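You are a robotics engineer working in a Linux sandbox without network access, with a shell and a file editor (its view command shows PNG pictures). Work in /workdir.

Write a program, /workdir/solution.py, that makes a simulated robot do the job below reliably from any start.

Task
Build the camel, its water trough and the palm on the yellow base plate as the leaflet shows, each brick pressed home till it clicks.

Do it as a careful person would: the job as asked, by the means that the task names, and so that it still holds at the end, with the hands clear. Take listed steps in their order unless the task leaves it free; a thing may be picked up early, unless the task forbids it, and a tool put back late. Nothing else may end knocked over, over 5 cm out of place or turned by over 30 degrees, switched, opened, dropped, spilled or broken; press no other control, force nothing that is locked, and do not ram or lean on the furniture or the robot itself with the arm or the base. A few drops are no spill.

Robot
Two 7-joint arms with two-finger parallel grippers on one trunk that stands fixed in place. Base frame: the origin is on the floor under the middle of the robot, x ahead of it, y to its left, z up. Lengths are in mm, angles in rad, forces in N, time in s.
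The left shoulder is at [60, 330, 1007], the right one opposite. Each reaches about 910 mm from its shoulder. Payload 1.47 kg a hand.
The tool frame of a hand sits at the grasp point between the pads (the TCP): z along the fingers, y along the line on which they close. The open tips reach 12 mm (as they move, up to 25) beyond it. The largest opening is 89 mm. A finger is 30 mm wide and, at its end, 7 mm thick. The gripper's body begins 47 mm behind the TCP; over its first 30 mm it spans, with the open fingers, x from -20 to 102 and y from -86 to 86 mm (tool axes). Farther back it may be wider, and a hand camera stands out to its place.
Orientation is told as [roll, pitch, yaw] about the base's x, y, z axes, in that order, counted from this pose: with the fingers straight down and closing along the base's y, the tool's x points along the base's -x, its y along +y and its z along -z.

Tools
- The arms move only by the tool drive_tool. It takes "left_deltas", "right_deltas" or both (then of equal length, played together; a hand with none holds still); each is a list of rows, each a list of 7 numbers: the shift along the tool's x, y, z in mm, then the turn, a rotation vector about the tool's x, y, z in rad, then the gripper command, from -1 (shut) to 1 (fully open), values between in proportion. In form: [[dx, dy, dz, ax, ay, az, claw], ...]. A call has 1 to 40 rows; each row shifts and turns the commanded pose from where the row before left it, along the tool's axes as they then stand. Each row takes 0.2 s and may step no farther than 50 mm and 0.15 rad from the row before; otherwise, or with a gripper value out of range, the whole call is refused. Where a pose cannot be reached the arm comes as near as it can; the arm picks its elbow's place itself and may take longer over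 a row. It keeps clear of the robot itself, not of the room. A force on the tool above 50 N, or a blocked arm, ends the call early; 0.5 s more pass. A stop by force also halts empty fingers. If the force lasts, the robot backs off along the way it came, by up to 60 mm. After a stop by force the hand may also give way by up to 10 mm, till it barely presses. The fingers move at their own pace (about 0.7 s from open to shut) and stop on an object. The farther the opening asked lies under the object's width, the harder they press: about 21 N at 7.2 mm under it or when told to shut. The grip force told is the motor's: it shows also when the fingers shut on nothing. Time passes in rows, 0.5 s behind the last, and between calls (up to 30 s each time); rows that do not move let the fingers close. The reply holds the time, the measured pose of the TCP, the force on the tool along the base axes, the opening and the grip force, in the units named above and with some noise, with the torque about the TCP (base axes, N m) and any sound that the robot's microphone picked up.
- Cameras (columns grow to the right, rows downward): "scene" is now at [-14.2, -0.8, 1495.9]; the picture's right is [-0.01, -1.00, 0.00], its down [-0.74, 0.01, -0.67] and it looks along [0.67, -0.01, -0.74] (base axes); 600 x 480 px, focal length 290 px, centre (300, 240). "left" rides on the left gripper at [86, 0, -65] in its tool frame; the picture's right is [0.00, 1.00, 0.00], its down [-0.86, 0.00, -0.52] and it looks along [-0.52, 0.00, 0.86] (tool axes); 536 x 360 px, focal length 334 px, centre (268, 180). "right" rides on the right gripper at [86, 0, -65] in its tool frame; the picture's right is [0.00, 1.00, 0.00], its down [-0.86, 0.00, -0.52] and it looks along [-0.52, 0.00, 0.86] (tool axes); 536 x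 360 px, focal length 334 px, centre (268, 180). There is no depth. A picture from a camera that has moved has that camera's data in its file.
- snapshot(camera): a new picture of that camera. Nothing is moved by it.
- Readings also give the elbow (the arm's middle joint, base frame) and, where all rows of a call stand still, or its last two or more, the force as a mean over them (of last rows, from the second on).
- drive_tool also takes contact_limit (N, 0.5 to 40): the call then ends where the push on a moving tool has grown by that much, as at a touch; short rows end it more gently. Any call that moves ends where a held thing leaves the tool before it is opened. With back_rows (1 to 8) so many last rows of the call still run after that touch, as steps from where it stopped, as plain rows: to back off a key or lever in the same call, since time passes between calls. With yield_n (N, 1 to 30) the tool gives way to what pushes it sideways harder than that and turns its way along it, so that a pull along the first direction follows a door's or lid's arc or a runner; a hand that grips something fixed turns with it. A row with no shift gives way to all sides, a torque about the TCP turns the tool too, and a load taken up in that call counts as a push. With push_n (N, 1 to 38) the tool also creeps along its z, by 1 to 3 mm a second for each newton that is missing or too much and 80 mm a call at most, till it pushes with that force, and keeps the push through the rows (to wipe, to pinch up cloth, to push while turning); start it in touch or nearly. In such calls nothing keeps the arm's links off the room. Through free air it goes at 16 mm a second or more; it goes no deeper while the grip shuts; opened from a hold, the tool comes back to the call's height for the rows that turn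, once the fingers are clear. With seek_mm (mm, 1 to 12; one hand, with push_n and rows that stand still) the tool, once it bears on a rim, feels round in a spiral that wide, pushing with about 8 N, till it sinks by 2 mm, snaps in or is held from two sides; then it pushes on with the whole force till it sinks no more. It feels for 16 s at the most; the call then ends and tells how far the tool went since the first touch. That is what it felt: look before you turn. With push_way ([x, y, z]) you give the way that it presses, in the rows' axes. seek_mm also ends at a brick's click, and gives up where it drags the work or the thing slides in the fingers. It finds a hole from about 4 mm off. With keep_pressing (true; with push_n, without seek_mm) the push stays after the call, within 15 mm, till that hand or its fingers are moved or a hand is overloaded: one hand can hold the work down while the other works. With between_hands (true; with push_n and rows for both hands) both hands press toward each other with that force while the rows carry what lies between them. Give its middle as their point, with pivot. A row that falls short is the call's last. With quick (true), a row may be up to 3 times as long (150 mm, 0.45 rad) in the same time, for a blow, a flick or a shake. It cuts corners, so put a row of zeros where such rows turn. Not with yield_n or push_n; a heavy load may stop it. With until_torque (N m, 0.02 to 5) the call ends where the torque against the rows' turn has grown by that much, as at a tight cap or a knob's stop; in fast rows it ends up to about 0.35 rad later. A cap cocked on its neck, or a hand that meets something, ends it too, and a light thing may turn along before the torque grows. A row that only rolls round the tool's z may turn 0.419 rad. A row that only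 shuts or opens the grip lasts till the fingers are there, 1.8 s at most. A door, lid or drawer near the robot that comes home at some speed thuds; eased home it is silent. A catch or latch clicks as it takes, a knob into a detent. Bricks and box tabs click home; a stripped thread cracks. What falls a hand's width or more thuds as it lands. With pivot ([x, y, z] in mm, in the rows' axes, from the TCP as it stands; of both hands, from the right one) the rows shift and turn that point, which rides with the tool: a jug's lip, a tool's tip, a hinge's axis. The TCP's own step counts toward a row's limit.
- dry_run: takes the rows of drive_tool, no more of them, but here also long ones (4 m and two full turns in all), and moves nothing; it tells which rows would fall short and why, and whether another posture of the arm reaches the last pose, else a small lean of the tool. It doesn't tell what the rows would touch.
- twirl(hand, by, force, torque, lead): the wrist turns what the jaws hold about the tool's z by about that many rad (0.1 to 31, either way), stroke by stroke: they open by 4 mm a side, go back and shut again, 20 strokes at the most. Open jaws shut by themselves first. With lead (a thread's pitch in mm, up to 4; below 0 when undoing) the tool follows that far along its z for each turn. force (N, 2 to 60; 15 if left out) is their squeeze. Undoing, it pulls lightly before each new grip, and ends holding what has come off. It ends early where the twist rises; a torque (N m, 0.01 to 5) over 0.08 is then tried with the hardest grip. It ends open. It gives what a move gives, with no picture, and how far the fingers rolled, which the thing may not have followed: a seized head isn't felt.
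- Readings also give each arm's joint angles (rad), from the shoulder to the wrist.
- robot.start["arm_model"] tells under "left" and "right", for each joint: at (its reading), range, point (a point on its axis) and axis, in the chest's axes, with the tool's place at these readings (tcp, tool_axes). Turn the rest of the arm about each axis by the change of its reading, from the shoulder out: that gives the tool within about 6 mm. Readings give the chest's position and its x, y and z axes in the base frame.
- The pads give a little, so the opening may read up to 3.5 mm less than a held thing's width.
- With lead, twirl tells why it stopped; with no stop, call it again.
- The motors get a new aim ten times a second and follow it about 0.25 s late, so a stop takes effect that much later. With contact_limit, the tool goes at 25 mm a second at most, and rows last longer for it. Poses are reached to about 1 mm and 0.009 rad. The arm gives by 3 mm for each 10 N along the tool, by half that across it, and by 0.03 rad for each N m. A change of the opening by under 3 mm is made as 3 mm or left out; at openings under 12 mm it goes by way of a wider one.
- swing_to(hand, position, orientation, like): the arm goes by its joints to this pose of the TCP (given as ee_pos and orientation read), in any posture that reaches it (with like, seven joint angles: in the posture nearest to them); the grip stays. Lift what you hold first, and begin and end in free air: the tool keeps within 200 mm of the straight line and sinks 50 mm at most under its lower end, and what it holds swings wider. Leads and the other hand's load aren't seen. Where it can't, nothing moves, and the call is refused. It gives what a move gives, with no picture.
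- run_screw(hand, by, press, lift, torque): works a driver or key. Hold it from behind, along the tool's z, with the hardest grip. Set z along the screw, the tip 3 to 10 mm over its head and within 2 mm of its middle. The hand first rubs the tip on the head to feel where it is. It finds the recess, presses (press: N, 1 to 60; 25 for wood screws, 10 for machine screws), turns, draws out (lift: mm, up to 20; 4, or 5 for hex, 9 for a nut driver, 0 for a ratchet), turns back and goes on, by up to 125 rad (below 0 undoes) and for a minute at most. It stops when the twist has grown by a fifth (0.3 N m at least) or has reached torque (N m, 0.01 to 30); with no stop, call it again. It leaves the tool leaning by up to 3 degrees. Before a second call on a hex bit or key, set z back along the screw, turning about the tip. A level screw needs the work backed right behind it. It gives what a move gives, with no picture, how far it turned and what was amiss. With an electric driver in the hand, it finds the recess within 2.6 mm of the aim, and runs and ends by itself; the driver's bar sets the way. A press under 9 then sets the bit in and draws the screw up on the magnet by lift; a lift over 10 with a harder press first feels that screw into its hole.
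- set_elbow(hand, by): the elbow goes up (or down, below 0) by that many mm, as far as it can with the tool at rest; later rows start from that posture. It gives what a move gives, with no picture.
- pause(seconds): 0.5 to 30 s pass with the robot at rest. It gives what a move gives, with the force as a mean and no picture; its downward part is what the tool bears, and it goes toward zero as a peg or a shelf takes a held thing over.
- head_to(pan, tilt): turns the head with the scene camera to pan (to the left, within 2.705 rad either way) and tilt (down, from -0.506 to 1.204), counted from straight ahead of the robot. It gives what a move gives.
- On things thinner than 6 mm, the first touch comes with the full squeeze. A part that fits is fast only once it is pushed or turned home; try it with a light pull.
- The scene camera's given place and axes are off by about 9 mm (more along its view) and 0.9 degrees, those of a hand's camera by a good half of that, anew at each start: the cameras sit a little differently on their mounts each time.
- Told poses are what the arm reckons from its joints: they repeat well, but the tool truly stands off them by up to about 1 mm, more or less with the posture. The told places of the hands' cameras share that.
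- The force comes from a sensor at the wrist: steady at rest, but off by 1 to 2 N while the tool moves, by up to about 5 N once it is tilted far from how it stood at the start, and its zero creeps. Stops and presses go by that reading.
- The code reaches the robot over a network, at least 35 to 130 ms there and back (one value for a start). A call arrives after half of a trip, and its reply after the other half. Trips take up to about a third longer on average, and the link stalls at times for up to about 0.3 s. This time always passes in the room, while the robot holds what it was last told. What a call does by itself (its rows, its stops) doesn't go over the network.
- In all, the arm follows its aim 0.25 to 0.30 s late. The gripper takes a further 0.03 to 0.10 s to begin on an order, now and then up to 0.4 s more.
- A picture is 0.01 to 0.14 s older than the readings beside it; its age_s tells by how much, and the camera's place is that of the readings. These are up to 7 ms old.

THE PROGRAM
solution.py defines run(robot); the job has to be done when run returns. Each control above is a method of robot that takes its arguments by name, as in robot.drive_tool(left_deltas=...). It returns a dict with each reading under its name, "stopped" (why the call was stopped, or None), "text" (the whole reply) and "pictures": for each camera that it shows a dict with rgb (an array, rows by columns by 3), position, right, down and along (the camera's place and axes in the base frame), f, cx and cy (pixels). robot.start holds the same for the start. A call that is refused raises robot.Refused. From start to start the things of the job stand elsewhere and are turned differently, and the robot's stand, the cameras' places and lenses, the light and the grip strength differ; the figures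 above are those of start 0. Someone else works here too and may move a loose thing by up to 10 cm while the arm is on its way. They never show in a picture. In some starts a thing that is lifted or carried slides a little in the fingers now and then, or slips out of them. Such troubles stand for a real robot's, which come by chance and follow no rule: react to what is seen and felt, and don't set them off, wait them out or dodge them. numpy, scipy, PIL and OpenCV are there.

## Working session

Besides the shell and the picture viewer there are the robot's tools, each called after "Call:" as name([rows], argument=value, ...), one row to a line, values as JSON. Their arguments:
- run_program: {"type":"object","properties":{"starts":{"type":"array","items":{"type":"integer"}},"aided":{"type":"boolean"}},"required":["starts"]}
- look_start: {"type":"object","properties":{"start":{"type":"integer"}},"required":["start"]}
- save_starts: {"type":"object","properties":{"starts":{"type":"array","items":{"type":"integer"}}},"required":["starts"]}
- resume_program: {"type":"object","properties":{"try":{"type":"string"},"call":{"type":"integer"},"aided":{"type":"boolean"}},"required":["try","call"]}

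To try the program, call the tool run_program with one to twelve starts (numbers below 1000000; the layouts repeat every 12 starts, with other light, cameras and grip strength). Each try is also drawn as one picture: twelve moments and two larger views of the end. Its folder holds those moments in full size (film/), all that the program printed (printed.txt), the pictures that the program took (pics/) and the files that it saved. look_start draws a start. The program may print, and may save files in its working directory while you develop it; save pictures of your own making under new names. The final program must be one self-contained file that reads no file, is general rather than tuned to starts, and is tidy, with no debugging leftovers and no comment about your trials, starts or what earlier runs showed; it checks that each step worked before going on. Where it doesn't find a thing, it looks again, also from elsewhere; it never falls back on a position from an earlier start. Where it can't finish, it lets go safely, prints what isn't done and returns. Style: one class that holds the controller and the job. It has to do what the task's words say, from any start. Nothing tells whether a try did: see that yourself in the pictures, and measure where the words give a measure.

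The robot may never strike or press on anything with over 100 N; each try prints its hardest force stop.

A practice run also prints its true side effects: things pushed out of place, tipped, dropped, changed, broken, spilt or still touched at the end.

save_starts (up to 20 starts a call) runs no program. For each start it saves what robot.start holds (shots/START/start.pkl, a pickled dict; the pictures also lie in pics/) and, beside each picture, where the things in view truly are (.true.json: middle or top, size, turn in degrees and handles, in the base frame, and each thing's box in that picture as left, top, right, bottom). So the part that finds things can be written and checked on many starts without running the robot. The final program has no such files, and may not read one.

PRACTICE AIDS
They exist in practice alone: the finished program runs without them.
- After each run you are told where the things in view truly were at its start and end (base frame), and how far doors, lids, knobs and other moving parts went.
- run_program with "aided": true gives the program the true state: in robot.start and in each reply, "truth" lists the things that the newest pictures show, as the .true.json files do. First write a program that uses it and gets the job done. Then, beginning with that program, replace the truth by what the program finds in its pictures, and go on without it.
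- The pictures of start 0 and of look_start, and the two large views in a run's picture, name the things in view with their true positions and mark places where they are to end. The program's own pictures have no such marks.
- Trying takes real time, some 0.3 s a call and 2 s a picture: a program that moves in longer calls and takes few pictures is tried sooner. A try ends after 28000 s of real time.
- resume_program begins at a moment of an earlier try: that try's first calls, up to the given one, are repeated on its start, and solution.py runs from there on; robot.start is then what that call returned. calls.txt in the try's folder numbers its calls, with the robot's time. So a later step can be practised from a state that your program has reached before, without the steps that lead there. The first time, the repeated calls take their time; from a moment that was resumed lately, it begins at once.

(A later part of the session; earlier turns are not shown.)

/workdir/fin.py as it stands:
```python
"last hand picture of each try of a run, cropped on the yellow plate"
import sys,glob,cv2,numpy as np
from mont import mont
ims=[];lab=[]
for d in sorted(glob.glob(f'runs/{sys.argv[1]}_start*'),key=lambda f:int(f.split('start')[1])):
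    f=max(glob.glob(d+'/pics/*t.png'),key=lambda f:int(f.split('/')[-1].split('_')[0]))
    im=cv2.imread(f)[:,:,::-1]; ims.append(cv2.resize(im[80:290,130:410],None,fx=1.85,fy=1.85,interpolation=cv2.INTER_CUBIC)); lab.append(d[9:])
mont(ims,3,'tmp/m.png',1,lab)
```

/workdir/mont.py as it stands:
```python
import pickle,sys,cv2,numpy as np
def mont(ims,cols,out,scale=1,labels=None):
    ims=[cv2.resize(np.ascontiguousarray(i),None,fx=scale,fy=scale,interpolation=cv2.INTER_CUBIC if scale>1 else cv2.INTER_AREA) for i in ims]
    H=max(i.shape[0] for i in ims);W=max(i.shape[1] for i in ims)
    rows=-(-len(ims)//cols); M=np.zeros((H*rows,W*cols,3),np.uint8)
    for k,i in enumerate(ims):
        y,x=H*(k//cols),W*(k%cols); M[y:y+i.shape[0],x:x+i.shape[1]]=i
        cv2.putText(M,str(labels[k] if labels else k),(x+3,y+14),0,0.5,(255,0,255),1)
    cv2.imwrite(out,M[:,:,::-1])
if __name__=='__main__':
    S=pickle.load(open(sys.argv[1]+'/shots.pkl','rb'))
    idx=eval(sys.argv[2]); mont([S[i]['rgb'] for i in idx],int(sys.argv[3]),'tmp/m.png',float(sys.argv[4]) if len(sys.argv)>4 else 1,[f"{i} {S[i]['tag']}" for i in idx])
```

```bash
cd /workdir && ./mk.sh final && mkdir -p v6 && cp a_vis.py b_core.py c_job.py dev.py solution.py v6/ && grep -n -i -E "open\(|pickle|truth|debug|start [0-9]|trial|todo" solution.py
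```

```text
1815 solution.py
```

Call:
run_program(starts=[92,93,94,95,96,97,98,99,100,101,102,103])

```text
start 92: the program ran to its end; ended at 1058 s after 792 calls; force stops 0; side effects: none; picture: runs/031_start92/film.png
truly, at the start (base frame, mm): yellow base plate middle [689.0, 1.0, 745.0], turned -97.0 degrees; brown two-by-two brick middle [559.0, -128.0, 752.0], turned 68.0 degrees; brown two-by-two brick middle [705.0, -320.0, 752.0], turned -117.0 degrees; blue two-by-two brick middle [561.0, -202.0, 752.0], turned -71.0 degrees; orange two-by-two brick middle [783.0, 135.0, 752.0], turned -72.0 degrees; orange two-by-two brick middle [764.0, -200.0, 752.0], turned 95.0 degrees; orange two-by-eight brick middle [638.0, 255.0, 752.0], turned -92.0 degrees; orange two-by-two sloped brick middle [830.0, -192.0, 752.0], turned -92.0 degrees; red two-by-two brick middle [569.0, 336.0, 752.0], turned 64.0 degrees; orange two-by-two sloped brick middle [570.0, 217.0, 752.0], turned 83.0 degrees; orange two-by-two brick middle [654.0, -221.0, 752.0], turned -113.0 degrees; white two-by-two brick middle [615.0, -394.0, 752.0], turned -92.0 degrees; orange two-by-two brick middle [665.0, 452.0, 752.0], turned -78.0 degrees; orange two-by-three sloped brick middle [549.0, -441.0, 752.0], turned -83.0 degrees; brown two-by-two brick middle [738.0, 250.0, 752.0], turned 57.0 degrees; brown two-by-two brick middle [597.0, -342.0, 752.0], turned -76.0 degrees
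truly, at the end (base frame, mm): yellow base plate middle [599.0, 33.0, 745.0], turned -92.0 degrees; brown two-by-two brick middle [601.0, 113.0, 758.0], turned 88.0 degrees; brown two-by-two brick middle [596.0, -63.0, 758.0], turned -92.0 degrees; blue two-by-two brick middle [597.0, -15.0, 758.0], turned -92.0 degrees; orange two-by-two brick middle [599.0, 17.0, 835.0], turned -92.0 degrees; orange two-by-two brick middle [599.0, 49.0, 777.0], turned 88.0 degrees; orange two-by-eight brick middle [600.0, 65.0, 797.0], turned -92.0 degrees; orange two-by-two sloped brick middle [599.0, 49.0, 816.0], turned -92.0 degrees; red two-by-two brick middle [600.0, 81.0, 816.0], turned 88.0 degrees; orange two-by-two sloped brick middle [601.0, 113.0, 816.0], turned 88.0 degrees; orange two-by-two brick middle [601.0, 113.0, 777.0], turned -92.0 degrees; white two-by-two brick middle [600.0, 81.0, 835.0], turned -92.0 degrees; orange two-by-two brick middle [599.0, 17.0, 816.0], turned -92.0 degrees; orange two-by-three sloped brick middle [598.0, 9.0, 854.0], turned -92.0 degrees; brown two-by-two brick middle [596.0, -63.0, 777.0], turned 88.0 degrees; brown two-by-two brick middle [599.0, 49.0, 758.0], turned -92.0 degrees
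The camel, its trough and the palm are built.

start 93: the program ran to its end; ended at 1050 s after 775 calls; force stops 0; side effects: none; picture: runs/031_start93/film.png
truly, at the start (base frame, mm): yellow base plate middle [688.0, -26.0, 745.0], turned -111.0 degrees; brown two-by-two brick middle [774.0, -199.0, 752.0], turned 93.0 degrees; brown two-by-two brick middle [652.0, -318.0, 752.0], turned -98.0 degrees; blue two-by-two brick middle [571.0, -99.0, 752.0], turned -96.0 degrees; orange two-by-two brick middle [730.0, 147.0, 752.0], turned -66.0 degrees; orange two-by-two brick middle [710.0, -261.0, 752.0], turned 103.0 degrees; orange two-by-eight brick middle [653.0, 307.0, 752.0], turned -91.0 degrees; orange two-by-two sloped brick middle [808.0, -110.0, 752.0], turned -108.0 degrees; red two-by-two brick middle [575.0, 336.0, 752.0], turned 95.0 degrees; orange two-by-two sloped brick middle [551.0, 282.0, 752.0], turned 81.0 degrees; orange two-by-two brick middle [603.0, -187.0, 752.0], turned -125.0 degrees; white two-by-two brick middle [638.0, -374.0, 752.0], turned -92.0 degrees; orange two-by-two brick middle [670.0, 414.0, 752.0], turned -104.0 degrees; orange two-by-three sloped brick middle [701.0, -424.0, 752.0], turned -73.0 degrees; brown two-by-two brick middle [645.0, 195.0, 752.0], turned 120.0 degrees; brown two-by-two brick middle [714.0, -357.0, 752.0], turned -93.0 degrees
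truly, at the end (base frame, mm): yellow base plate middle [591.0, 3.0, 745.0], turned -92.0 degrees; brown two-by-two brick middle [588.0, -93.0, 816.0], turned 88.0 degrees; blue two-by-two brick middle [590.0, -45.0, 758.0], turned -92.0 degrees; orange two-by-two brick middle [590.0, -13.0, 816.0], turned -92.0 degrees; orange two-by-two brick middle [591.0, 19.0, 777.0], turned 88.0 degrees; orange two-by-eight brick middle [592.0, 35.0, 797.0], turned -92.0 degrees; orange two-by-two sloped brick middle [591.0, 19.0, 816.0], turned -92.0 degrees; red two-by-two brick middle [592.0, 51.0, 816.0], turned 88.0 degrees; orange two-by-two sloped brick middle [593.0, 83.0, 816.0], turned 88.0 degrees; orange two-by-two brick middle [593.0, 83.0, 777.0], turned -92.0 degrees; white two-by-two brick middle [592.0, 51.0, 835.0], turned -92.0 degrees; orange two-by-two brick middle [590.0, -13.0, 835.0], turned -92.0 degrees; orange two-by-three sloped brick middle [590.0, -21.0, 854.0], turned -92.0 degrees; brown two-by-two brick middle [588.0, -93.0, 758.0], turned 88.0 degrees; brown two-by-two brick middle [588.0, -93.0, 796.0], turned -92.0 degrees; brown two-by-two brick middle [593.0, 83.0, 758.0], turned -92.0 degrees
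The camel, its trough and the palm are built.

start 94: the program ran to its end; ended at 1013 s after 773 calls; force stops 0; side effects: none; picture: runs/031_start94/film.png
truly, at the start (base frame, mm): yellow base plate middle [665.0, -3.0, 745.0], turned -91.0 degrees; brown two-by-two brick middle [557.0, -139.0, 752.0], turned 68.0 degrees; brown two-by-two brick middle [683.0, -346.0, 752.0], turned -83.0 degrees; blue two-by-two brick middle [624.0, -219.0, 752.0], turned -89.0 degrees; orange two-by-two brick middle [751.0, 125.0, 752.0], turned -123.0 degrees; orange two-by-two brick middle [710.0, -266.0, 752.0], turned 98.0 degrees; orange two-by-eight brick middle [642.0, 298.0, 752.0], turned -91.0 degrees; orange two-by-two sloped brick middle [746.0, -116.0, 752.0], turned -89.0 degrees; red two-by-two brick middle [550.0, 332.0, 752.0], turned 102.0 degrees; orange two-by-two sloped brick middle [563.0, 230.0, 752.0], turned 59.0 degrees; orange two-by-two brick middle [643.0, -270.0, 752.0], turned -89.0 degrees; white two-by-two brick middle [594.0, -395.0, 752.0], turned -102.0 degrees; orange two-by-two brick middle [782.0, 358.0, 752.0], turned -75.0 degrees; orange two-by-three sloped brick middle [706.0, -406.0, 752.0], turned -103.0 degrees; brown two-by-two brick middle [830.0, 300.0, 752.0], turned 62.0 degrees; brown two-by-two brick middle [576.0, -337.0, 752.0], turned -99.0 degrees
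truly, at the end (base frame, mm): yellow base plate middle [588.0, 18.0, 745.0], turned -91.0 degrees; brown two-by-two brick middle [589.0, 98.0, 758.0], turned 89.0 degrees; brown two-by-two brick middle [586.0, -78.0, 777.0], turned -91.0 degrees; blue two-by-two brick middle [587.0, -30.0, 758.0], turned -91.0 degrees; orange two-by-two brick middle [587.0, 2.0, 816.0], turned -91.0 degrees; orange two-by-eight brick middle [588.0, 50.0, 797.0], turned -91.0 degrees; orange two-by-two sloped brick middle [588.0, 34.0, 816.0], turned -91.0 degrees; red two-by-two brick middle [588.0, 66.0, 816.0], turned 89.0 degrees; orange two-by-two sloped brick middle [589.0, 98.0, 816.0], turned 89.0 degrees; orange two-by-two brick middle [589.0, 98.0, 777.0], turned -91.0 degrees; white two-by-two brick middle [588.0, 66.0, 835.0], turned -91.0 degrees; orange two-by-two brick middle [587.0, 2.0, 835.0], turned -91.0 degrees; orange two-by-three sloped brick middle [587.0, -6.0, 854.0], turned -91.0 degrees; brown two-by-two brick middle [586.0, -78.0, 816.0], turned 89.0 degrees; brown two-by-two brick middle [586.0, -78.0, 758.0], turned -91.0 degrees; brown two-by-two brick middle [588.0, 34.0, 758.0], turned -91.0 degrees
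The camel, its trough and the palm are built.

start 95: the program ran to its end; ended at 1179 s after 852 calls; force stops 0; side effects: none; picture: runs/031_start95/film.png
truly, at the start (base frame, mm): yellow base plate middle [701.0, 30.0, 745.0], turned -53.0 degrees; brown two-by-two brick middle [656.0, -188.0, 752.0], turned 127.0 degrees; brown two-by-two brick middle [667.0, -338.0, 752.0], turned -70.0 degrees; blue two-by-two brick middle [562.0, -101.0, 752.0], turned -65.0 degrees; orange two-by-two brick middle [705.0, 172.0, 752.0], turned -83.0 degrees; orange two-by-two brick middle [819.0, -276.0, 752.0], turned 119.0 degrees; orange two-by-eight brick middle [638.0, 314.0, 752.0], turned -89.0 degrees; orange two-by-two sloped brick middle [772.0, -137.0, 752.0], turned -95.0 degrees; red two-by-two brick middle [545.0, 345.0, 752.0], turned 100.0 degrees; orange two-by-two sloped brick middle [610.0, 184.0, 752.0], turned 121.0 degrees; orange two-by-two brick middle [756.0, -264.0, 752.0], turned -115.0 degrees; white two-by-two brick middle [689.0, -280.0, 752.0], turned -52.0 degrees; orange two-by-two brick middle [710.0, 431.0, 752.0], turned -90.0 degrees; orange two-by-three sloped brick middle [552.0, -392.0, 752.0], turned -91.0 degrees; brown two-by-two brick middle [789.0, 241.0, 752.0], turned 72.0 degrees; brown two-by-two brick middle [554.0, -329.0, 752.0], turned -81.0 degrees
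truly, at the end (base frame, mm): yellow base plate middle [596.0, 18.0, 745.0], turned -91.0 degrees; brown two-by-two brick middle [596.0, 34.0, 758.0], turned 89.0 degrees; brown two-by-two brick middle [595.0, -78.0, 777.0], turned -90.0 degrees; blue two-by-two brick middle [595.0, -30.0, 758.0], turned -91.0 degrees; orange two-by-two brick middle [596.0, 2.0, 835.0], turned 89.0 degrees; orange two-by-eight brick middle [596.0, 50.0, 797.0], turned -91.0 degrees; orange two-by-two sloped brick middle [596.0, 34.0, 816.0], turned -91.0 degrees; orange two-by-two sloped brick middle [597.0, 98.0, 816.0], turned 89.0 degrees; white two-by-two brick middle [596.0, 66.0, 835.0], turned -91.0 degrees; orange two-by-two brick middle [596.0, 2.0, 816.0], turned -91.0 degrees; orange two-by-three sloped brick middle [595.0, -6.0, 854.0], turned -91.0 degrees; brown two-by-two brick middle [595.0, -78.0, 758.0], turned -91.0 degrees; brown two-by-two brick middle [597.0, 98.0, 758.0], turned -91.0 degrees; brown two-by-two brick middle [595.0, -78.0, 797.0], turned 90.0 degrees; green two-by-four brick middle [595.0, -78.0, 854.0], turned 90.0 degrees; green two-by-four brick middle [595.0, -78.0, 835.0], turned 180.0 degrees
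Looking again, because the brown 2x2 brick has slipped out of the left hand.
Looking again, because the green 2x4 brick has slipped out of the left hand.
The camel, its trough and the palm are built.

start 96: the program ran to its end; ended at 1116 s after 822 calls; force stops 0; side effects: none; picture: runs/031_start96/film.png
truly, at the start (base frame, mm): yellow base plate middle [703.0, -20.0, 745.0], turned -113.0 degrees; brown two-by-two brick middle [598.0, -106.0, 752.0], turned 91.0 degrees; brown two-by-two brick middle [632.0, -339.0, 752.0], turned -82.0 degrees; blue two-by-two brick middle [586.0, -197.0, 752.0], turned -76.0 degrees; orange two-by-two brick middle [758.0, 145.0, 752.0], turned -107.0 degrees; orange two-by-two brick middle [660.0, -197.0, 752.0], turned 97.0 degrees; orange two-by-eight brick middle [648.0, 274.0, 752.0], turned -97.0 degrees; orange two-by-two sloped brick middle [800.0, -174.0, 752.0], turned -70.0 degrees; red two-by-two brick middle [579.0, 357.0, 752.0], turned 107.0 degrees; orange two-by-two sloped brick middle [557.0, 294.0, 752.0], turned 94.0 degrees; orange two-by-two brick middle [690.0, -311.0, 752.0], turned -87.0 degrees; white two-by-two brick middle [637.0, -399.0, 752.0], turned -102.0 degrees; orange two-by-two brick middle [681.0, 467.0, 752.0], turned -113.0 degrees; orange two-by-three sloped brick middle [645.0, -463.0, 752.0], turned -108.0 degrees; brown two-by-two brick middle [724.0, 312.0, 752.0], turned 78.0 degrees; brown two-by-two brick middle [546.0, -322.0, 752.0], turned -83.0 degrees
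truly, at the end (base frame, mm): yellow base plate middle [597.0, 14.0, 745.0], turned -92.0 degrees; brown two-by-two brick middle [595.0, -82.0, 758.0], turned -92.0 degrees; blue two-by-two brick middle [596.0, -34.0, 758.0], turned -92.0 degrees; orange two-by-two brick middle [597.0, -2.0, 835.0], turned -91.0 degrees; orange two-by-two brick middle [600.0, 94.0, 777.0], turned 88.0 degrees; orange two-by-eight brick middle [598.0, 46.0, 797.0], turned -92.0 degrees; orange two-by-two sloped brick middle [598.0, 30.0, 816.0], turned -92.0 degrees; orange two-by-two sloped brick middle [600.0, 94.0, 816.0], turned 88.0 degrees; white two-by-two brick middle [599.0, 62.0, 835.0], turned -92.0 degrees; orange two-by-two brick middle [597.0, -2.0, 816.0], turned -91.0 degrees; orange two-by-three sloped brick middle [597.0, -10.0, 854.0], turned -92.0 degrees; brown two-by-two brick middle [595.0, -82.0, 796.0], turned 88.0 degrees; brown two-by-two brick middle [595.0, -82.0, 777.0], turned -2.0 degrees; brown two-by-two brick middle [595.0, -82.0, 816.0], turned 88.0 degrees; green two-by-four brick middle [595.0, -82.0, 835.0], turned -2.0 degrees; green two-by-four brick middle [595.0, -82.0, 854.0], turned 88.0 degrees
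The camel, its trough and the palm are built.

start 97: the program ran to its end; ended at 1058 s after 793 calls; force stops 0; side effects: none; picture: runs/031_start97/film.png
truly, at the start (base frame, mm): yellow base plate middle [729.0, 21.0, 745.0], turned -96.0 degrees; brown two-by-two brick middle [617.0, -134.0, 752.0], turned 58.0 degrees; brown two-by-two brick middle [782.0, -197.0, 752.0], turned -60.0 degrees; blue two-by-two brick middle [599.0, -214.0, 752.0], turned -72.0 degrees; orange two-by-two brick middle [727.0, 248.0, 752.0], turned -92.0 degrees; orange two-by-two brick middle [804.0, -287.0, 752.0], turned 79.0 degrees; orange two-by-eight brick middle [639.0, 312.0, 752.0], turned -93.0 degrees; orange two-by-two sloped brick middle [700.0, -156.0, 752.0], turned -95.0 degrees; red two-by-two brick middle [545.0, 345.0, 752.0], turned 99.0 degrees; orange two-by-two sloped brick middle [573.0, 232.0, 752.0], turned 103.0 degrees; orange two-by-two brick middle [643.0, -277.0, 752.0], turned -96.0 degrees; white two-by-two brick middle [639.0, -346.0, 752.0], turned -58.0 degrees; orange two-by-two brick middle [639.0, 463.0, 752.0], turned -71.0 degrees; orange two-by-three sloped brick middle [666.0, -460.0, 752.0], turned -77.0 degrees; brown two-by-two brick middle [777.0, 302.0, 752.0], turned 89.0 degrees; brown two-by-two brick middle [545.0, -361.0, 752.0], turned -89.0 degrees
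truly, at the end (base frame, mm): yellow base plate middle [588.0, 27.0, 745.0], turned -90.0 degrees; brown two-by-two brick middle [588.0, 107.0, 758.0], turned 90.0 degrees; brown two-by-two brick middle [588.0, -69.0, 796.0], turned -90.0 degrees; blue two-by-two brick middle [588.0, -21.0, 758.0], turned -90.0 degrees; orange two-by-two brick middle [588.0, 43.0, 777.0], turned -90.0 degrees; orange two-by-two brick middle [588.0, 11.0, 835.0], turned 90.0 degrees; orange two-by-eight brick middle [588.0, 59.0, 797.0], turned -90.0 degrees; orange two-by-two sloped brick middle [588.0, 43.0, 816.0], turned -90.0 degrees; red two-by-two brick middle [588.0, 75.0, 816.0], turned 90.0 degrees; orange two-by-two sloped brick middle [588.0, 107.0, 816.0], turned 90.0 degrees; orange two-by-two brick middle [588.0, 107.0, 777.0], turned -90.0 degrees; white two-by-two brick middle [588.0, 75.0, 835.0], turned -90.0 degrees; orange two-by-two brick middle [588.0, 11.0, 816.0], turned -90.0 degrees; orange two-by-three sloped brick middle [588.0, 3.0, 854.0], turned -90.0 degrees; brown two-by-two brick middle [588.0, -69.0, 816.0], turned 90.0 degrees; brown two-by-two brick middle [588.0, -69.0, 758.0], turned -90.0 degrees
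The camel, its trough and the palm are built.

start 98: the program ran to its end; ended at 988 s after 741 calls; force stops 0; side effects: none; picture: runs/031_start98/film.png
truly, at the start (base frame, mm): yellow base plate middle [717.0, -10.0, 745.0], turned -122.0 degrees; brown two-by-two brick middle [651.0, -199.0, 752.0], turned 73.0 degrees; brown two-by-two brick middle [716.0, -377.0, 752.0], turned -67.0 degrees; blue two-by-two brick middle [570.0, -95.0, 752.0], turned -126.0 degrees; orange two-by-two brick middle [718.0, 232.0, 752.0], turned -76.0 degrees; orange two-by-two brick middle [736.0, -288.0, 752.0], turned 82.0 degrees; orange two-by-eight brick middle [773.0, 227.0, 752.0], turned -88.0 degrees; orange two-by-two sloped brick middle [732.0, -217.0, 752.0], turned -73.0 degrees; red two-by-two brick middle [590.0, 353.0, 752.0], turned 94.0 degrees; orange two-by-two sloped brick middle [658.0, 229.0, 752.0], turned 95.0 degrees; orange two-by-two brick middle [551.0, -208.0, 752.0], turned -70.0 degrees; white two-by-two brick middle [667.0, -307.0, 752.0], turned -90.0 degrees; orange two-by-two brick middle [643.0, 360.0, 752.0], turned -105.0 degrees; orange two-by-three sloped brick middle [572.0, -452.0, 752.0], turned -104.0 degrees; brown two-by-two brick middle [666.0, 289.0, 752.0], turned 86.0 degrees; brown two-by-two brick middle [588.0, -365.0, 752.0], turned -104.0 degrees
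truly, at the end (base frame, mm): yellow base plate middle [596.0, 21.0, 745.0], turned -91.0 degrees; brown two-by-two brick middle [598.0, 101.0, 758.0], turned 89.0 degrees; brown two-by-two brick middle [594.0, -75.0, 777.0], turned -91.0 degrees; blue two-by-two brick middle [595.0, -27.0, 758.0], turned -91.0 degrees; orange two-by-two brick middle [596.0, 5.0, 816.0], turned -91.0 degrees; orange two-by-eight brick middle [597.0, 53.0, 797.0], turned -91.0 degrees; orange two-by-two sloped brick middle [596.0, 37.0, 816.0], turned -91.0 degrees; red two-by-two brick middle [597.0, 69.0, 816.0], turned -1.0 degrees; orange two-by-two sloped brick middle [598.0, 101.0, 816.0], turned 89.0 degrees; orange two-by-two brick middle [598.0, 101.0, 777.0], turned -91.0 degrees; white two-by-two brick middle [597.0, 69.0, 835.0], turned -91.0 degrees; orange two-by-two brick middle [596.0, 5.0, 835.0], turned -91.0 degrees; orange two-by-three sloped brick middle [596.0, -3.0, 854.0], turned -91.0 degrees; brown two-by-two brick middle [594.0, -75.0, 796.0], turned 89.0 degrees; brown two-by-two brick middle [594.0, -75.0, 758.0], turned -91.0 degrees; brown two-by-two brick middle [596.0, 37.0, 758.0], turned -91.0 degrees
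Looking again, because the blue 2x2 brick has slipped out of the right hand.
The camel, its trough and the palm are built.

start 99: the program ran to its end; ended at 971 s after 761 calls; force stops 0; side effects: none; picture: runs/031_start99/film.png
truly, at the start (base frame, mm): yellow base plate middle [678.0, -28.0, 745.0], turned -100.0 degrees; brown two-by-two brick middle [655.0, -213.0, 752.0], turned 96.0 degrees; brown two-by-two brick middle [639.0, -329.0, 752.0], turned -82.0 degrees; blue two-by-two brick middle [551.0, -176.0, 752.0], turned -88.0 degrees; orange two-by-two brick middle [764.0, 157.0, 752.0], turned -65.0 degrees; orange two-by-two brick middle [722.0, -275.0, 752.0], turned 83.0 degrees; orange two-by-eight brick middle [777.0, 316.0, 752.0], turned -79.0 degrees; orange two-by-two sloped brick middle [781.0, -230.0, 752.0], turned -124.0 degrees; red two-by-two brick middle [701.0, 413.0, 752.0], turned 125.0 degrees; orange two-by-two sloped brick middle [566.0, 285.0, 752.0], turned 101.0 degrees; orange two-by-two brick middle [635.0, -273.0, 752.0], turned -76.0 degrees; white two-by-two brick middle [646.0, -414.0, 752.0], turned -119.0 degrees; orange two-by-two brick middle [647.0, 363.0, 752.0], turned -93.0 degrees; orange two-by-three sloped brick middle [587.0, -410.0, 752.0], turned -97.0 degrees; brown two-by-two brick middle [673.0, 266.0, 752.0], turned 54.0 degrees; brown two-by-two brick middle [555.0, -350.0, 752.0], turned -73.0 degrees
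truly, at the end (base frame, mm): yellow base plate middle [591.0, 6.0, 745.0], turned -90.0 degrees; brown two-by-two brick middle [591.0, 22.0, 758.0], turned 90.0 degrees; brown two-by-two brick middle [590.0, -90.0, 758.0], turned -91.0 degrees; blue two-by-two brick middle [590.0, -42.0, 758.0], turned -90.0 degrees; orange two-by-eight brick middle [591.0, 37.0, 797.0], turned -90.0 degrees; orange two-by-two sloped brick middle [591.0, 21.0, 816.0], turned -90.0 degrees; red two-by-two brick middle [591.0, 53.0, 816.0], turned 90.0 degrees; orange two-by-two sloped brick middle [591.0, 85.0, 816.0], turned 90.0 degrees; white two-by-two brick middle [591.0, 53.0, 835.0], turned -90.0 degrees; orange two-by-two brick middle [590.0, -11.0, 816.0], turned -90.0 degrees; orange two-by-three sloped brick middle [590.0, -19.0, 854.0], turned -90.0 degrees; brown two-by-two brick middle [590.0, -90.0, 797.0], turned 90.0 degrees; brown two-by-two brick middle [590.0, -90.0, 777.0], turned -90.0 degrees; brown two-by-two brick middle [591.0, 86.0, 758.0], turned -90.0 degrees; green two-by-four brick middle [590.0, -91.0, 854.0], turned 90.0 degrees; green two-by-four brick middle [590.0, -90.0, 835.0], turned 0.0 degrees
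The camel, its trough and the palm are built.

start 100: the program ran to its end; ended at 1116 s after 814 calls; force stops 0; side effects: none; picture: runs/031_start100/film.png
truly, at the start (base frame, mm): yellow base plate middle [717.0, -37.0, 745.0], turned -102.0 degrees; brown two-by-two brick middle [584.0, -99.0, 752.0], turned 63.0 degrees; brown two-by-two brick middle [636.0, -316.0, 752.0], turned -92.0 degrees; blue two-by-two brick middle [642.0, -190.0, 752.0], turned -107.0 degrees; orange two-by-two brick middle [708.0, 238.0, 752.0], turned -103.0 degrees; orange two-by-two brick middle [791.0, -266.0, 752.0], turned 63.0 degrees; orange two-by-eight brick middle [640.0, 232.0, 752.0], turned -93.0 degrees; orange two-by-two sloped brick middle [835.0, -85.0, 752.0], turned -116.0 degrees; red two-by-two brick middle [588.0, 337.0, 752.0], turned 90.0 degrees; orange two-by-two sloped brick middle [589.0, 265.0, 752.0], turned 95.0 degrees; orange two-by-two brick middle [677.0, -256.0, 752.0], turned -91.0 degrees; white two-by-two brick middle [609.0, -401.0, 752.0], turned -74.0 degrees; orange two-by-two brick middle [657.0, 387.0, 752.0], turned -103.0 degrees; orange two-by-three sloped brick middle [544.0, -413.0, 752.0], turned -88.0 degrees; brown two-by-two brick middle [784.0, 256.0, 752.0], turned 119.0 degrees; brown two-by-two brick middle [584.0, -336.0, 752.0], turned -76.0 degrees
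truly, at the end (base frame, mm): yellow base plate middle [589.0, 2.0, 745.0], turned -90.0 degrees; brown two-by-two brick middle [589.0, -94.0, 758.0], turned 180.0 degrees; blue two-by-two brick middle [589.0, -46.0, 758.0], turned -90.0 degrees; orange two-by-two brick middle [589.0, -14.0, 835.0], turned 90.0 degrees; orange two-by-eight brick middle [589.0, 34.0, 797.0], turned -90.0 degrees; orange two-by-two sloped brick middle [589.0, 18.0, 816.0], turned -90.0 degrees; red two-by-two brick middle [589.0, 50.0, 816.0], turned 90.0 degrees; orange two-by-two sloped brick middle [590.0, 82.0, 816.0], turned 90.0 degrees; white two-by-two brick middle [589.0, 50.0, 835.0], turned -90.0 degrees; orange two-by-two brick middle [589.0, -14.0, 816.0], turned -90.0 degrees; orange two-by-three sloped brick middle [589.0, -22.0, 854.0], turned -90.0 degrees; brown two-by-two brick middle [589.0, -94.0, 816.0], turned 90.0 degrees; brown two-by-two brick middle [589.0, -94.0, 777.0], turned -90.0 degrees; brown two-by-two brick middle [589.0, 18.0, 758.0], turned 180.0 degrees; brown two-by-two brick middle [589.0, -94.0, 796.0], turned 90.0 degrees; green two-by-four brick middle [589.0, -94.0, 835.0], turned 0.0 degrees
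The camel, its trough and the palm are built.

start 101: the program ran to its end; ended at 1014 s after 773 calls; force stops 0; side effects: none; picture: runs/031_start101/film.png
truly, at the start (base frame, mm): yellow base plate middle [684.0, 22.0, 745.0], turned -55.0 degrees; brown two-by-two brick middle [717.0, -146.0, 752.0], turned 80.0 degrees; brown two-by-two brick middle [641.0, -211.0, 752.0], turned -69.0 degrees; blue two-by-two brick middle [577.0, -125.0, 752.0], turned -93.0 degrees; orange two-by-two brick middle [719.0, 259.0, 752.0], turned -79.0 degrees; orange two-by-two brick middle [742.0, -272.0, 752.0], turned 97.0 degrees; orange two-by-eight brick middle [653.0, 233.0, 752.0], turned -96.0 degrees; orange two-by-two sloped brick middle [697.0, -216.0, 752.0], turned -83.0 degrees; red two-by-two brick middle [601.0, 340.0, 752.0], turned 83.0 degrees; orange two-by-two sloped brick middle [596.0, 271.0, 752.0], turned 77.0 degrees; orange two-by-two brick middle [651.0, -279.0, 752.0], turned -101.0 degrees; white two-by-two brick middle [702.0, -436.0, 752.0], turned -107.0 degrees; orange two-by-two brick middle [647.0, 444.0, 752.0], turned -101.0 degrees; orange two-by-three sloped brick middle [584.0, -399.0, 752.0], turned -69.0 degrees; brown two-by-two brick middle [783.0, 222.0, 752.0], turned 71.0 degrees; brown two-by-two brick middle [641.0, -334.0, 752.0], turned -71.0 degrees
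truly, at the end (base frame, mm): yellow base plate middle [603.0, 29.0, 745.0], turned -90.0 degrees; blue two-by-two brick middle [603.0, -19.0, 758.0], turned -90.0 degrees; orange two-by-two brick middle [603.0, 13.0, 816.0], turned -90.0 degrees; orange two-by-eight brick middle [603.0, 61.0, 797.0], turned -90.0 degrees; orange two-by-two sloped brick middle [603.0, 45.0, 816.0], turned -90.0 degrees; orange two-by-two sloped brick middle [603.0, 109.0, 816.0], turned 90.0 degrees; white two-by-two brick middle [603.0, 77.0, 835.0], turned -90.0 degrees; orange two-by-two brick middle [603.0, 13.0, 835.0], turned -90.0 degrees; orange two-by-three sloped brick middle [603.0, 5.0, 854.0], turned -90.0 degrees; brown two-by-two brick middle [602.0, -67.0, 796.0], turned -90.0 degrees; brown two-by-two brick middle [603.0, -67.0, 758.0], turned -90.0 degrees; brown two-by-two brick middle [602.0, -67.0, 777.0], turned 90.0 degrees; green two-by-four brick middle [602.0, -67.0, 854.0], turned 90.0 degrees; green two-by-four brick middle [602.0, -67.0, 835.0], turned 0.0 degrees; green two-by-two brick middle [602.0, -67.0, 873.0], turned 90.0 degrees
Looking again, because the orange 2x2 brick has slipped out of the right hand.
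The camel, its trough and the palm are built.

start 102: the program ran to its end; ended at 967 s after 720 calls; force stops 0; side effects: none; picture: runs/031_start102/film.png
truly, at the start (base frame, mm): yellow base plate middle [682.0, 25.0, 745.0], turned -121.0 degrees; brown two-by-two brick middle [766.0, -192.0, 752.0], turned 99.0 degrees; brown two-by-two brick middle [643.0, -336.0, 752.0], turned -90.0 degrees; blue two-by-two brick middle [639.0, -216.0, 752.0], turned -97.0 degrees; orange two-by-two brick middle [764.0, 198.0, 752.0], turned -92.0 degrees; orange two-by-two brick middle [701.0, -258.0, 752.0], turned 128.0 degrees; orange two-by-eight brick middle [643.0, 226.0, 752.0], turned -82.0 degrees; orange two-by-two sloped brick middle [622.0, -154.0, 752.0], turned -53.0 degrees; red two-by-two brick middle [697.0, 383.0, 752.0], turned 88.0 degrees; orange two-by-two sloped brick middle [635.0, 340.0, 752.0], turned 74.0 degrees; orange two-by-two brick middle [564.0, -211.0, 752.0], turned -77.0 degrees; white two-by-two brick middle [639.0, -397.0, 752.0], turned -78.0 degrees; orange two-by-two brick middle [643.0, 442.0, 752.0], turned -78.0 degrees; orange two-by-three sloped brick middle [554.0, -406.0, 752.0], turned -95.0 degrees; brown two-by-two brick middle [710.0, 296.0, 752.0], turned 103.0 degrees; brown two-by-two brick middle [579.0, -316.0, 752.0], turned -84.0 degrees
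truly, at the end (base frame, mm): yellow base plate middle [599.0, 15.0, 745.0], turned -94.0 degrees; blue two-by-two brick middle [596.0, -33.0, 758.0], turned -94.0 degrees; orange two-by-two brick middle [598.0, -1.0, 816.0], turned -94.0 degrees; orange two-by-eight brick middle [601.0, 47.0, 797.0], turned -94.0 degrees; orange two-by-two sloped brick middle [600.0, 31.0, 816.0], turned -94.0 degrees; red two-by-two brick middle [602.0, 63.0, 816.0], turned 86.0 degrees; orange two-by-two sloped brick middle [604.0, 95.0, 816.0], turned 86.0 degrees; orange two-by-two brick middle [604.0, 95.0, 777.0], turned -94.0 degrees; white two-by-two brick middle [602.0, 63.0, 835.0], turned -94.0 degrees; orange two-by-two brick middle [598.0, -1.0, 835.0], turned -94.0 degrees; orange two-by-three sloped brick middle [597.0, -9.0, 854.0], turned -94.0 degrees; brown two-by-two brick middle [593.0, -81.0, 777.0], turned 86.0 degrees; brown two-by-two brick middle [604.0, 95.0, 758.0], turned -94.0 degrees; brown two-by-two brick middle [593.0, -81.0, 758.0], turned -94.0 degrees; brown two-by-two brick middle [592.0, -81.0, 796.0], turned 86.0 degrees; green two-by-four brick middle [592.0, -81.0, 854.0], turned 86.0 degrees
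The camel, its trough and the palm are built.

start 103: the program ran to its end; ended at 1038 s after 806 calls; force stops 0; side effects: none; picture: runs/031_start103/film.png
truly, at the start (base frame, mm): yellow base plate middle [712.0, 13.0, 745.0], turned -88.0 degrees; brown two-by-two brick middle [589.0, -147.0, 752.0], turned 102.0 degrees; brown two-by-two brick middle [764.0, -337.0, 752.0], turned -86.0 degrees; blue two-by-two brick middle [601.0, -92.0, 752.0], turned -99.0 degrees; orange two-by-two brick middle [694.0, 190.0, 752.0], turned -65.0 degrees; orange two-by-two brick middle [712.0, -141.0, 752.0], turned 101.0 degrees; orange two-by-eight brick middle [641.0, 308.0, 752.0], turned -86.0 degrees; orange two-by-two sloped brick middle [649.0, -181.0, 752.0], turned -100.0 degrees; red two-by-two brick middle [558.0, 328.0, 752.0], turned 89.0 degrees; orange two-by-two sloped brick middle [564.0, 245.0, 752.0], turned 56.0 degrees; orange two-by-two brick middle [642.0, -244.0, 752.0], turned -64.0 degrees; white two-by-two brick middle [630.0, -418.0, 752.0], turned -96.0 degrees; orange two-by-two brick middle [690.0, 441.0, 752.0], turned -100.0 degrees; orange two-by-three sloped brick middle [567.0, -394.0, 752.0], turned -95.0 degrees; brown two-by-two brick middle [772.0, 279.0, 752.0], turned 111.0 degrees; brown two-by-two brick middle [629.0, -331.0, 752.0], turned -51.0 degrees
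truly, at the end (base frame, mm): yellow base plate middle [608.0, 6.0, 745.0], turned -92.0 degrees; brown two-by-two brick middle [604.0, -90.0, 777.0], turned -92.0 degrees; blue two-by-two brick middle [606.0, -42.0, 758.0], turned -92.0 degrees; orange two-by-eight brick middle [609.0, 38.0, 797.0], turned -92.0 degrees; orange two-by-two sloped brick middle [608.0, 22.0, 816.0], turned -92.0 degrees; orange two-by-two sloped brick middle [610.0, 86.0, 816.0], turned 88.0 degrees; white two-by-two brick middle [609.0, 54.0, 835.0], turned -92.0 degrees; orange two-by-three sloped brick middle [606.0, -18.0, 854.0], turned -92.0 degrees; brown two-by-two brick middle [604.0, -90.0, 758.0], turned -92.0 degrees; brown two-by-two brick middle [604.0, -90.0, 797.0], turned 88.0 degrees; green two-by-four brick middle [603.0, -90.0, 854.0], turned 88.0 degrees; green two-by-four brick middle [603.0, -90.0, 835.0], turned -2.0 degrees; green two-by-two brick middle [603.0, -90.0, 874.0], turned 88.0 degrees
The camel, its trough and the palm are built.
```

```bash
cd /workdir && python fin.py 031; cat runs/031_start*/printed.txt | sort | uniq -c; cmp solution.py v6/solution.py && echo same
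```

```text
      1 Looking again, because the blue 2x2 brick has slipped out of the right hand.
      1 Looking again, because the brown 2x2 brick has slipped out of the left hand.
      1 Looking again, because the green 2x4 brick has slipped out of the left hand.
      1 Looking again, because the orange 2x2 brick has slipped out of the right hand.
     12 The camel, its trough and the palm are built.
same
```

View /workdir/tmp/m.png

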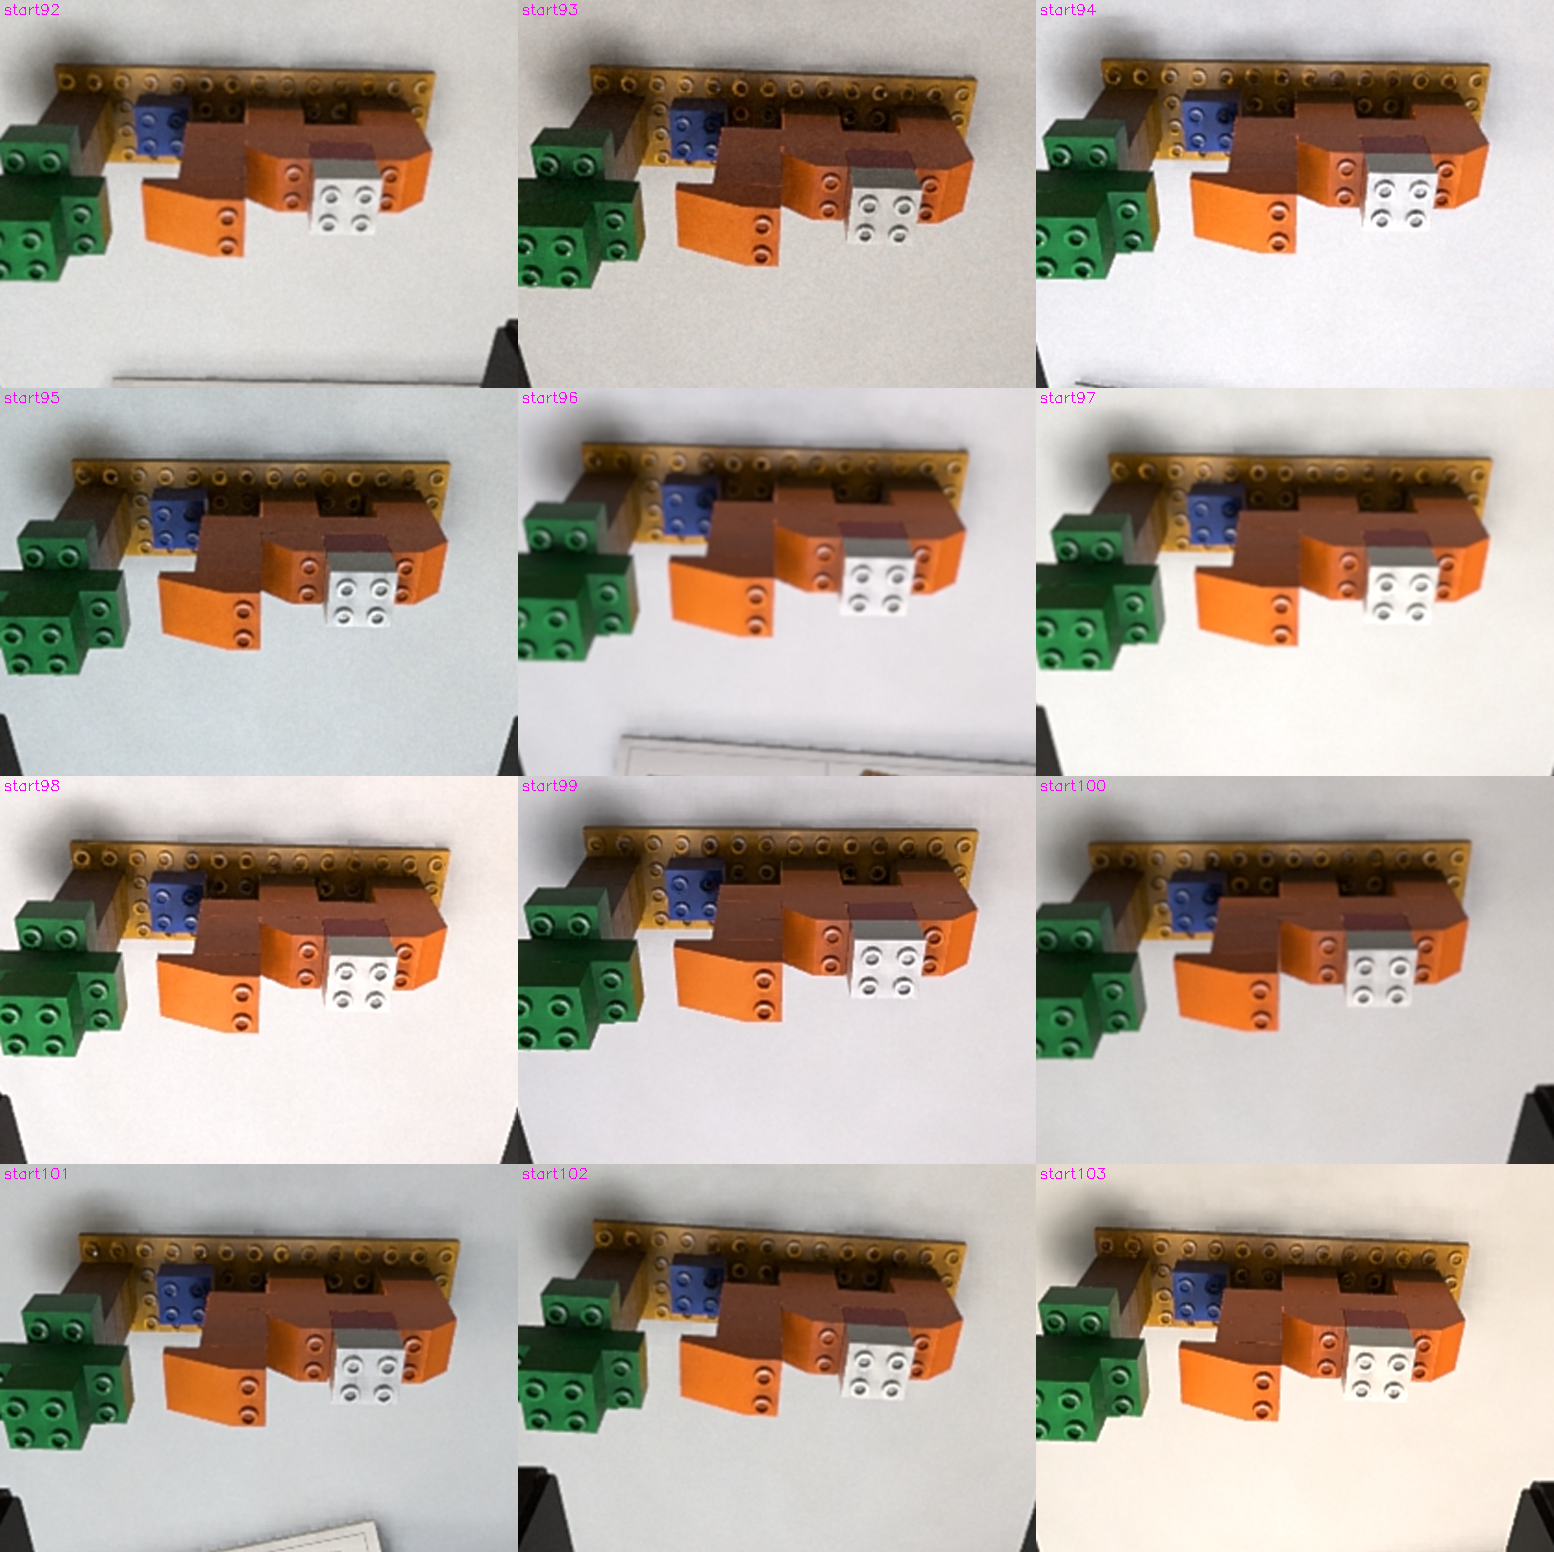

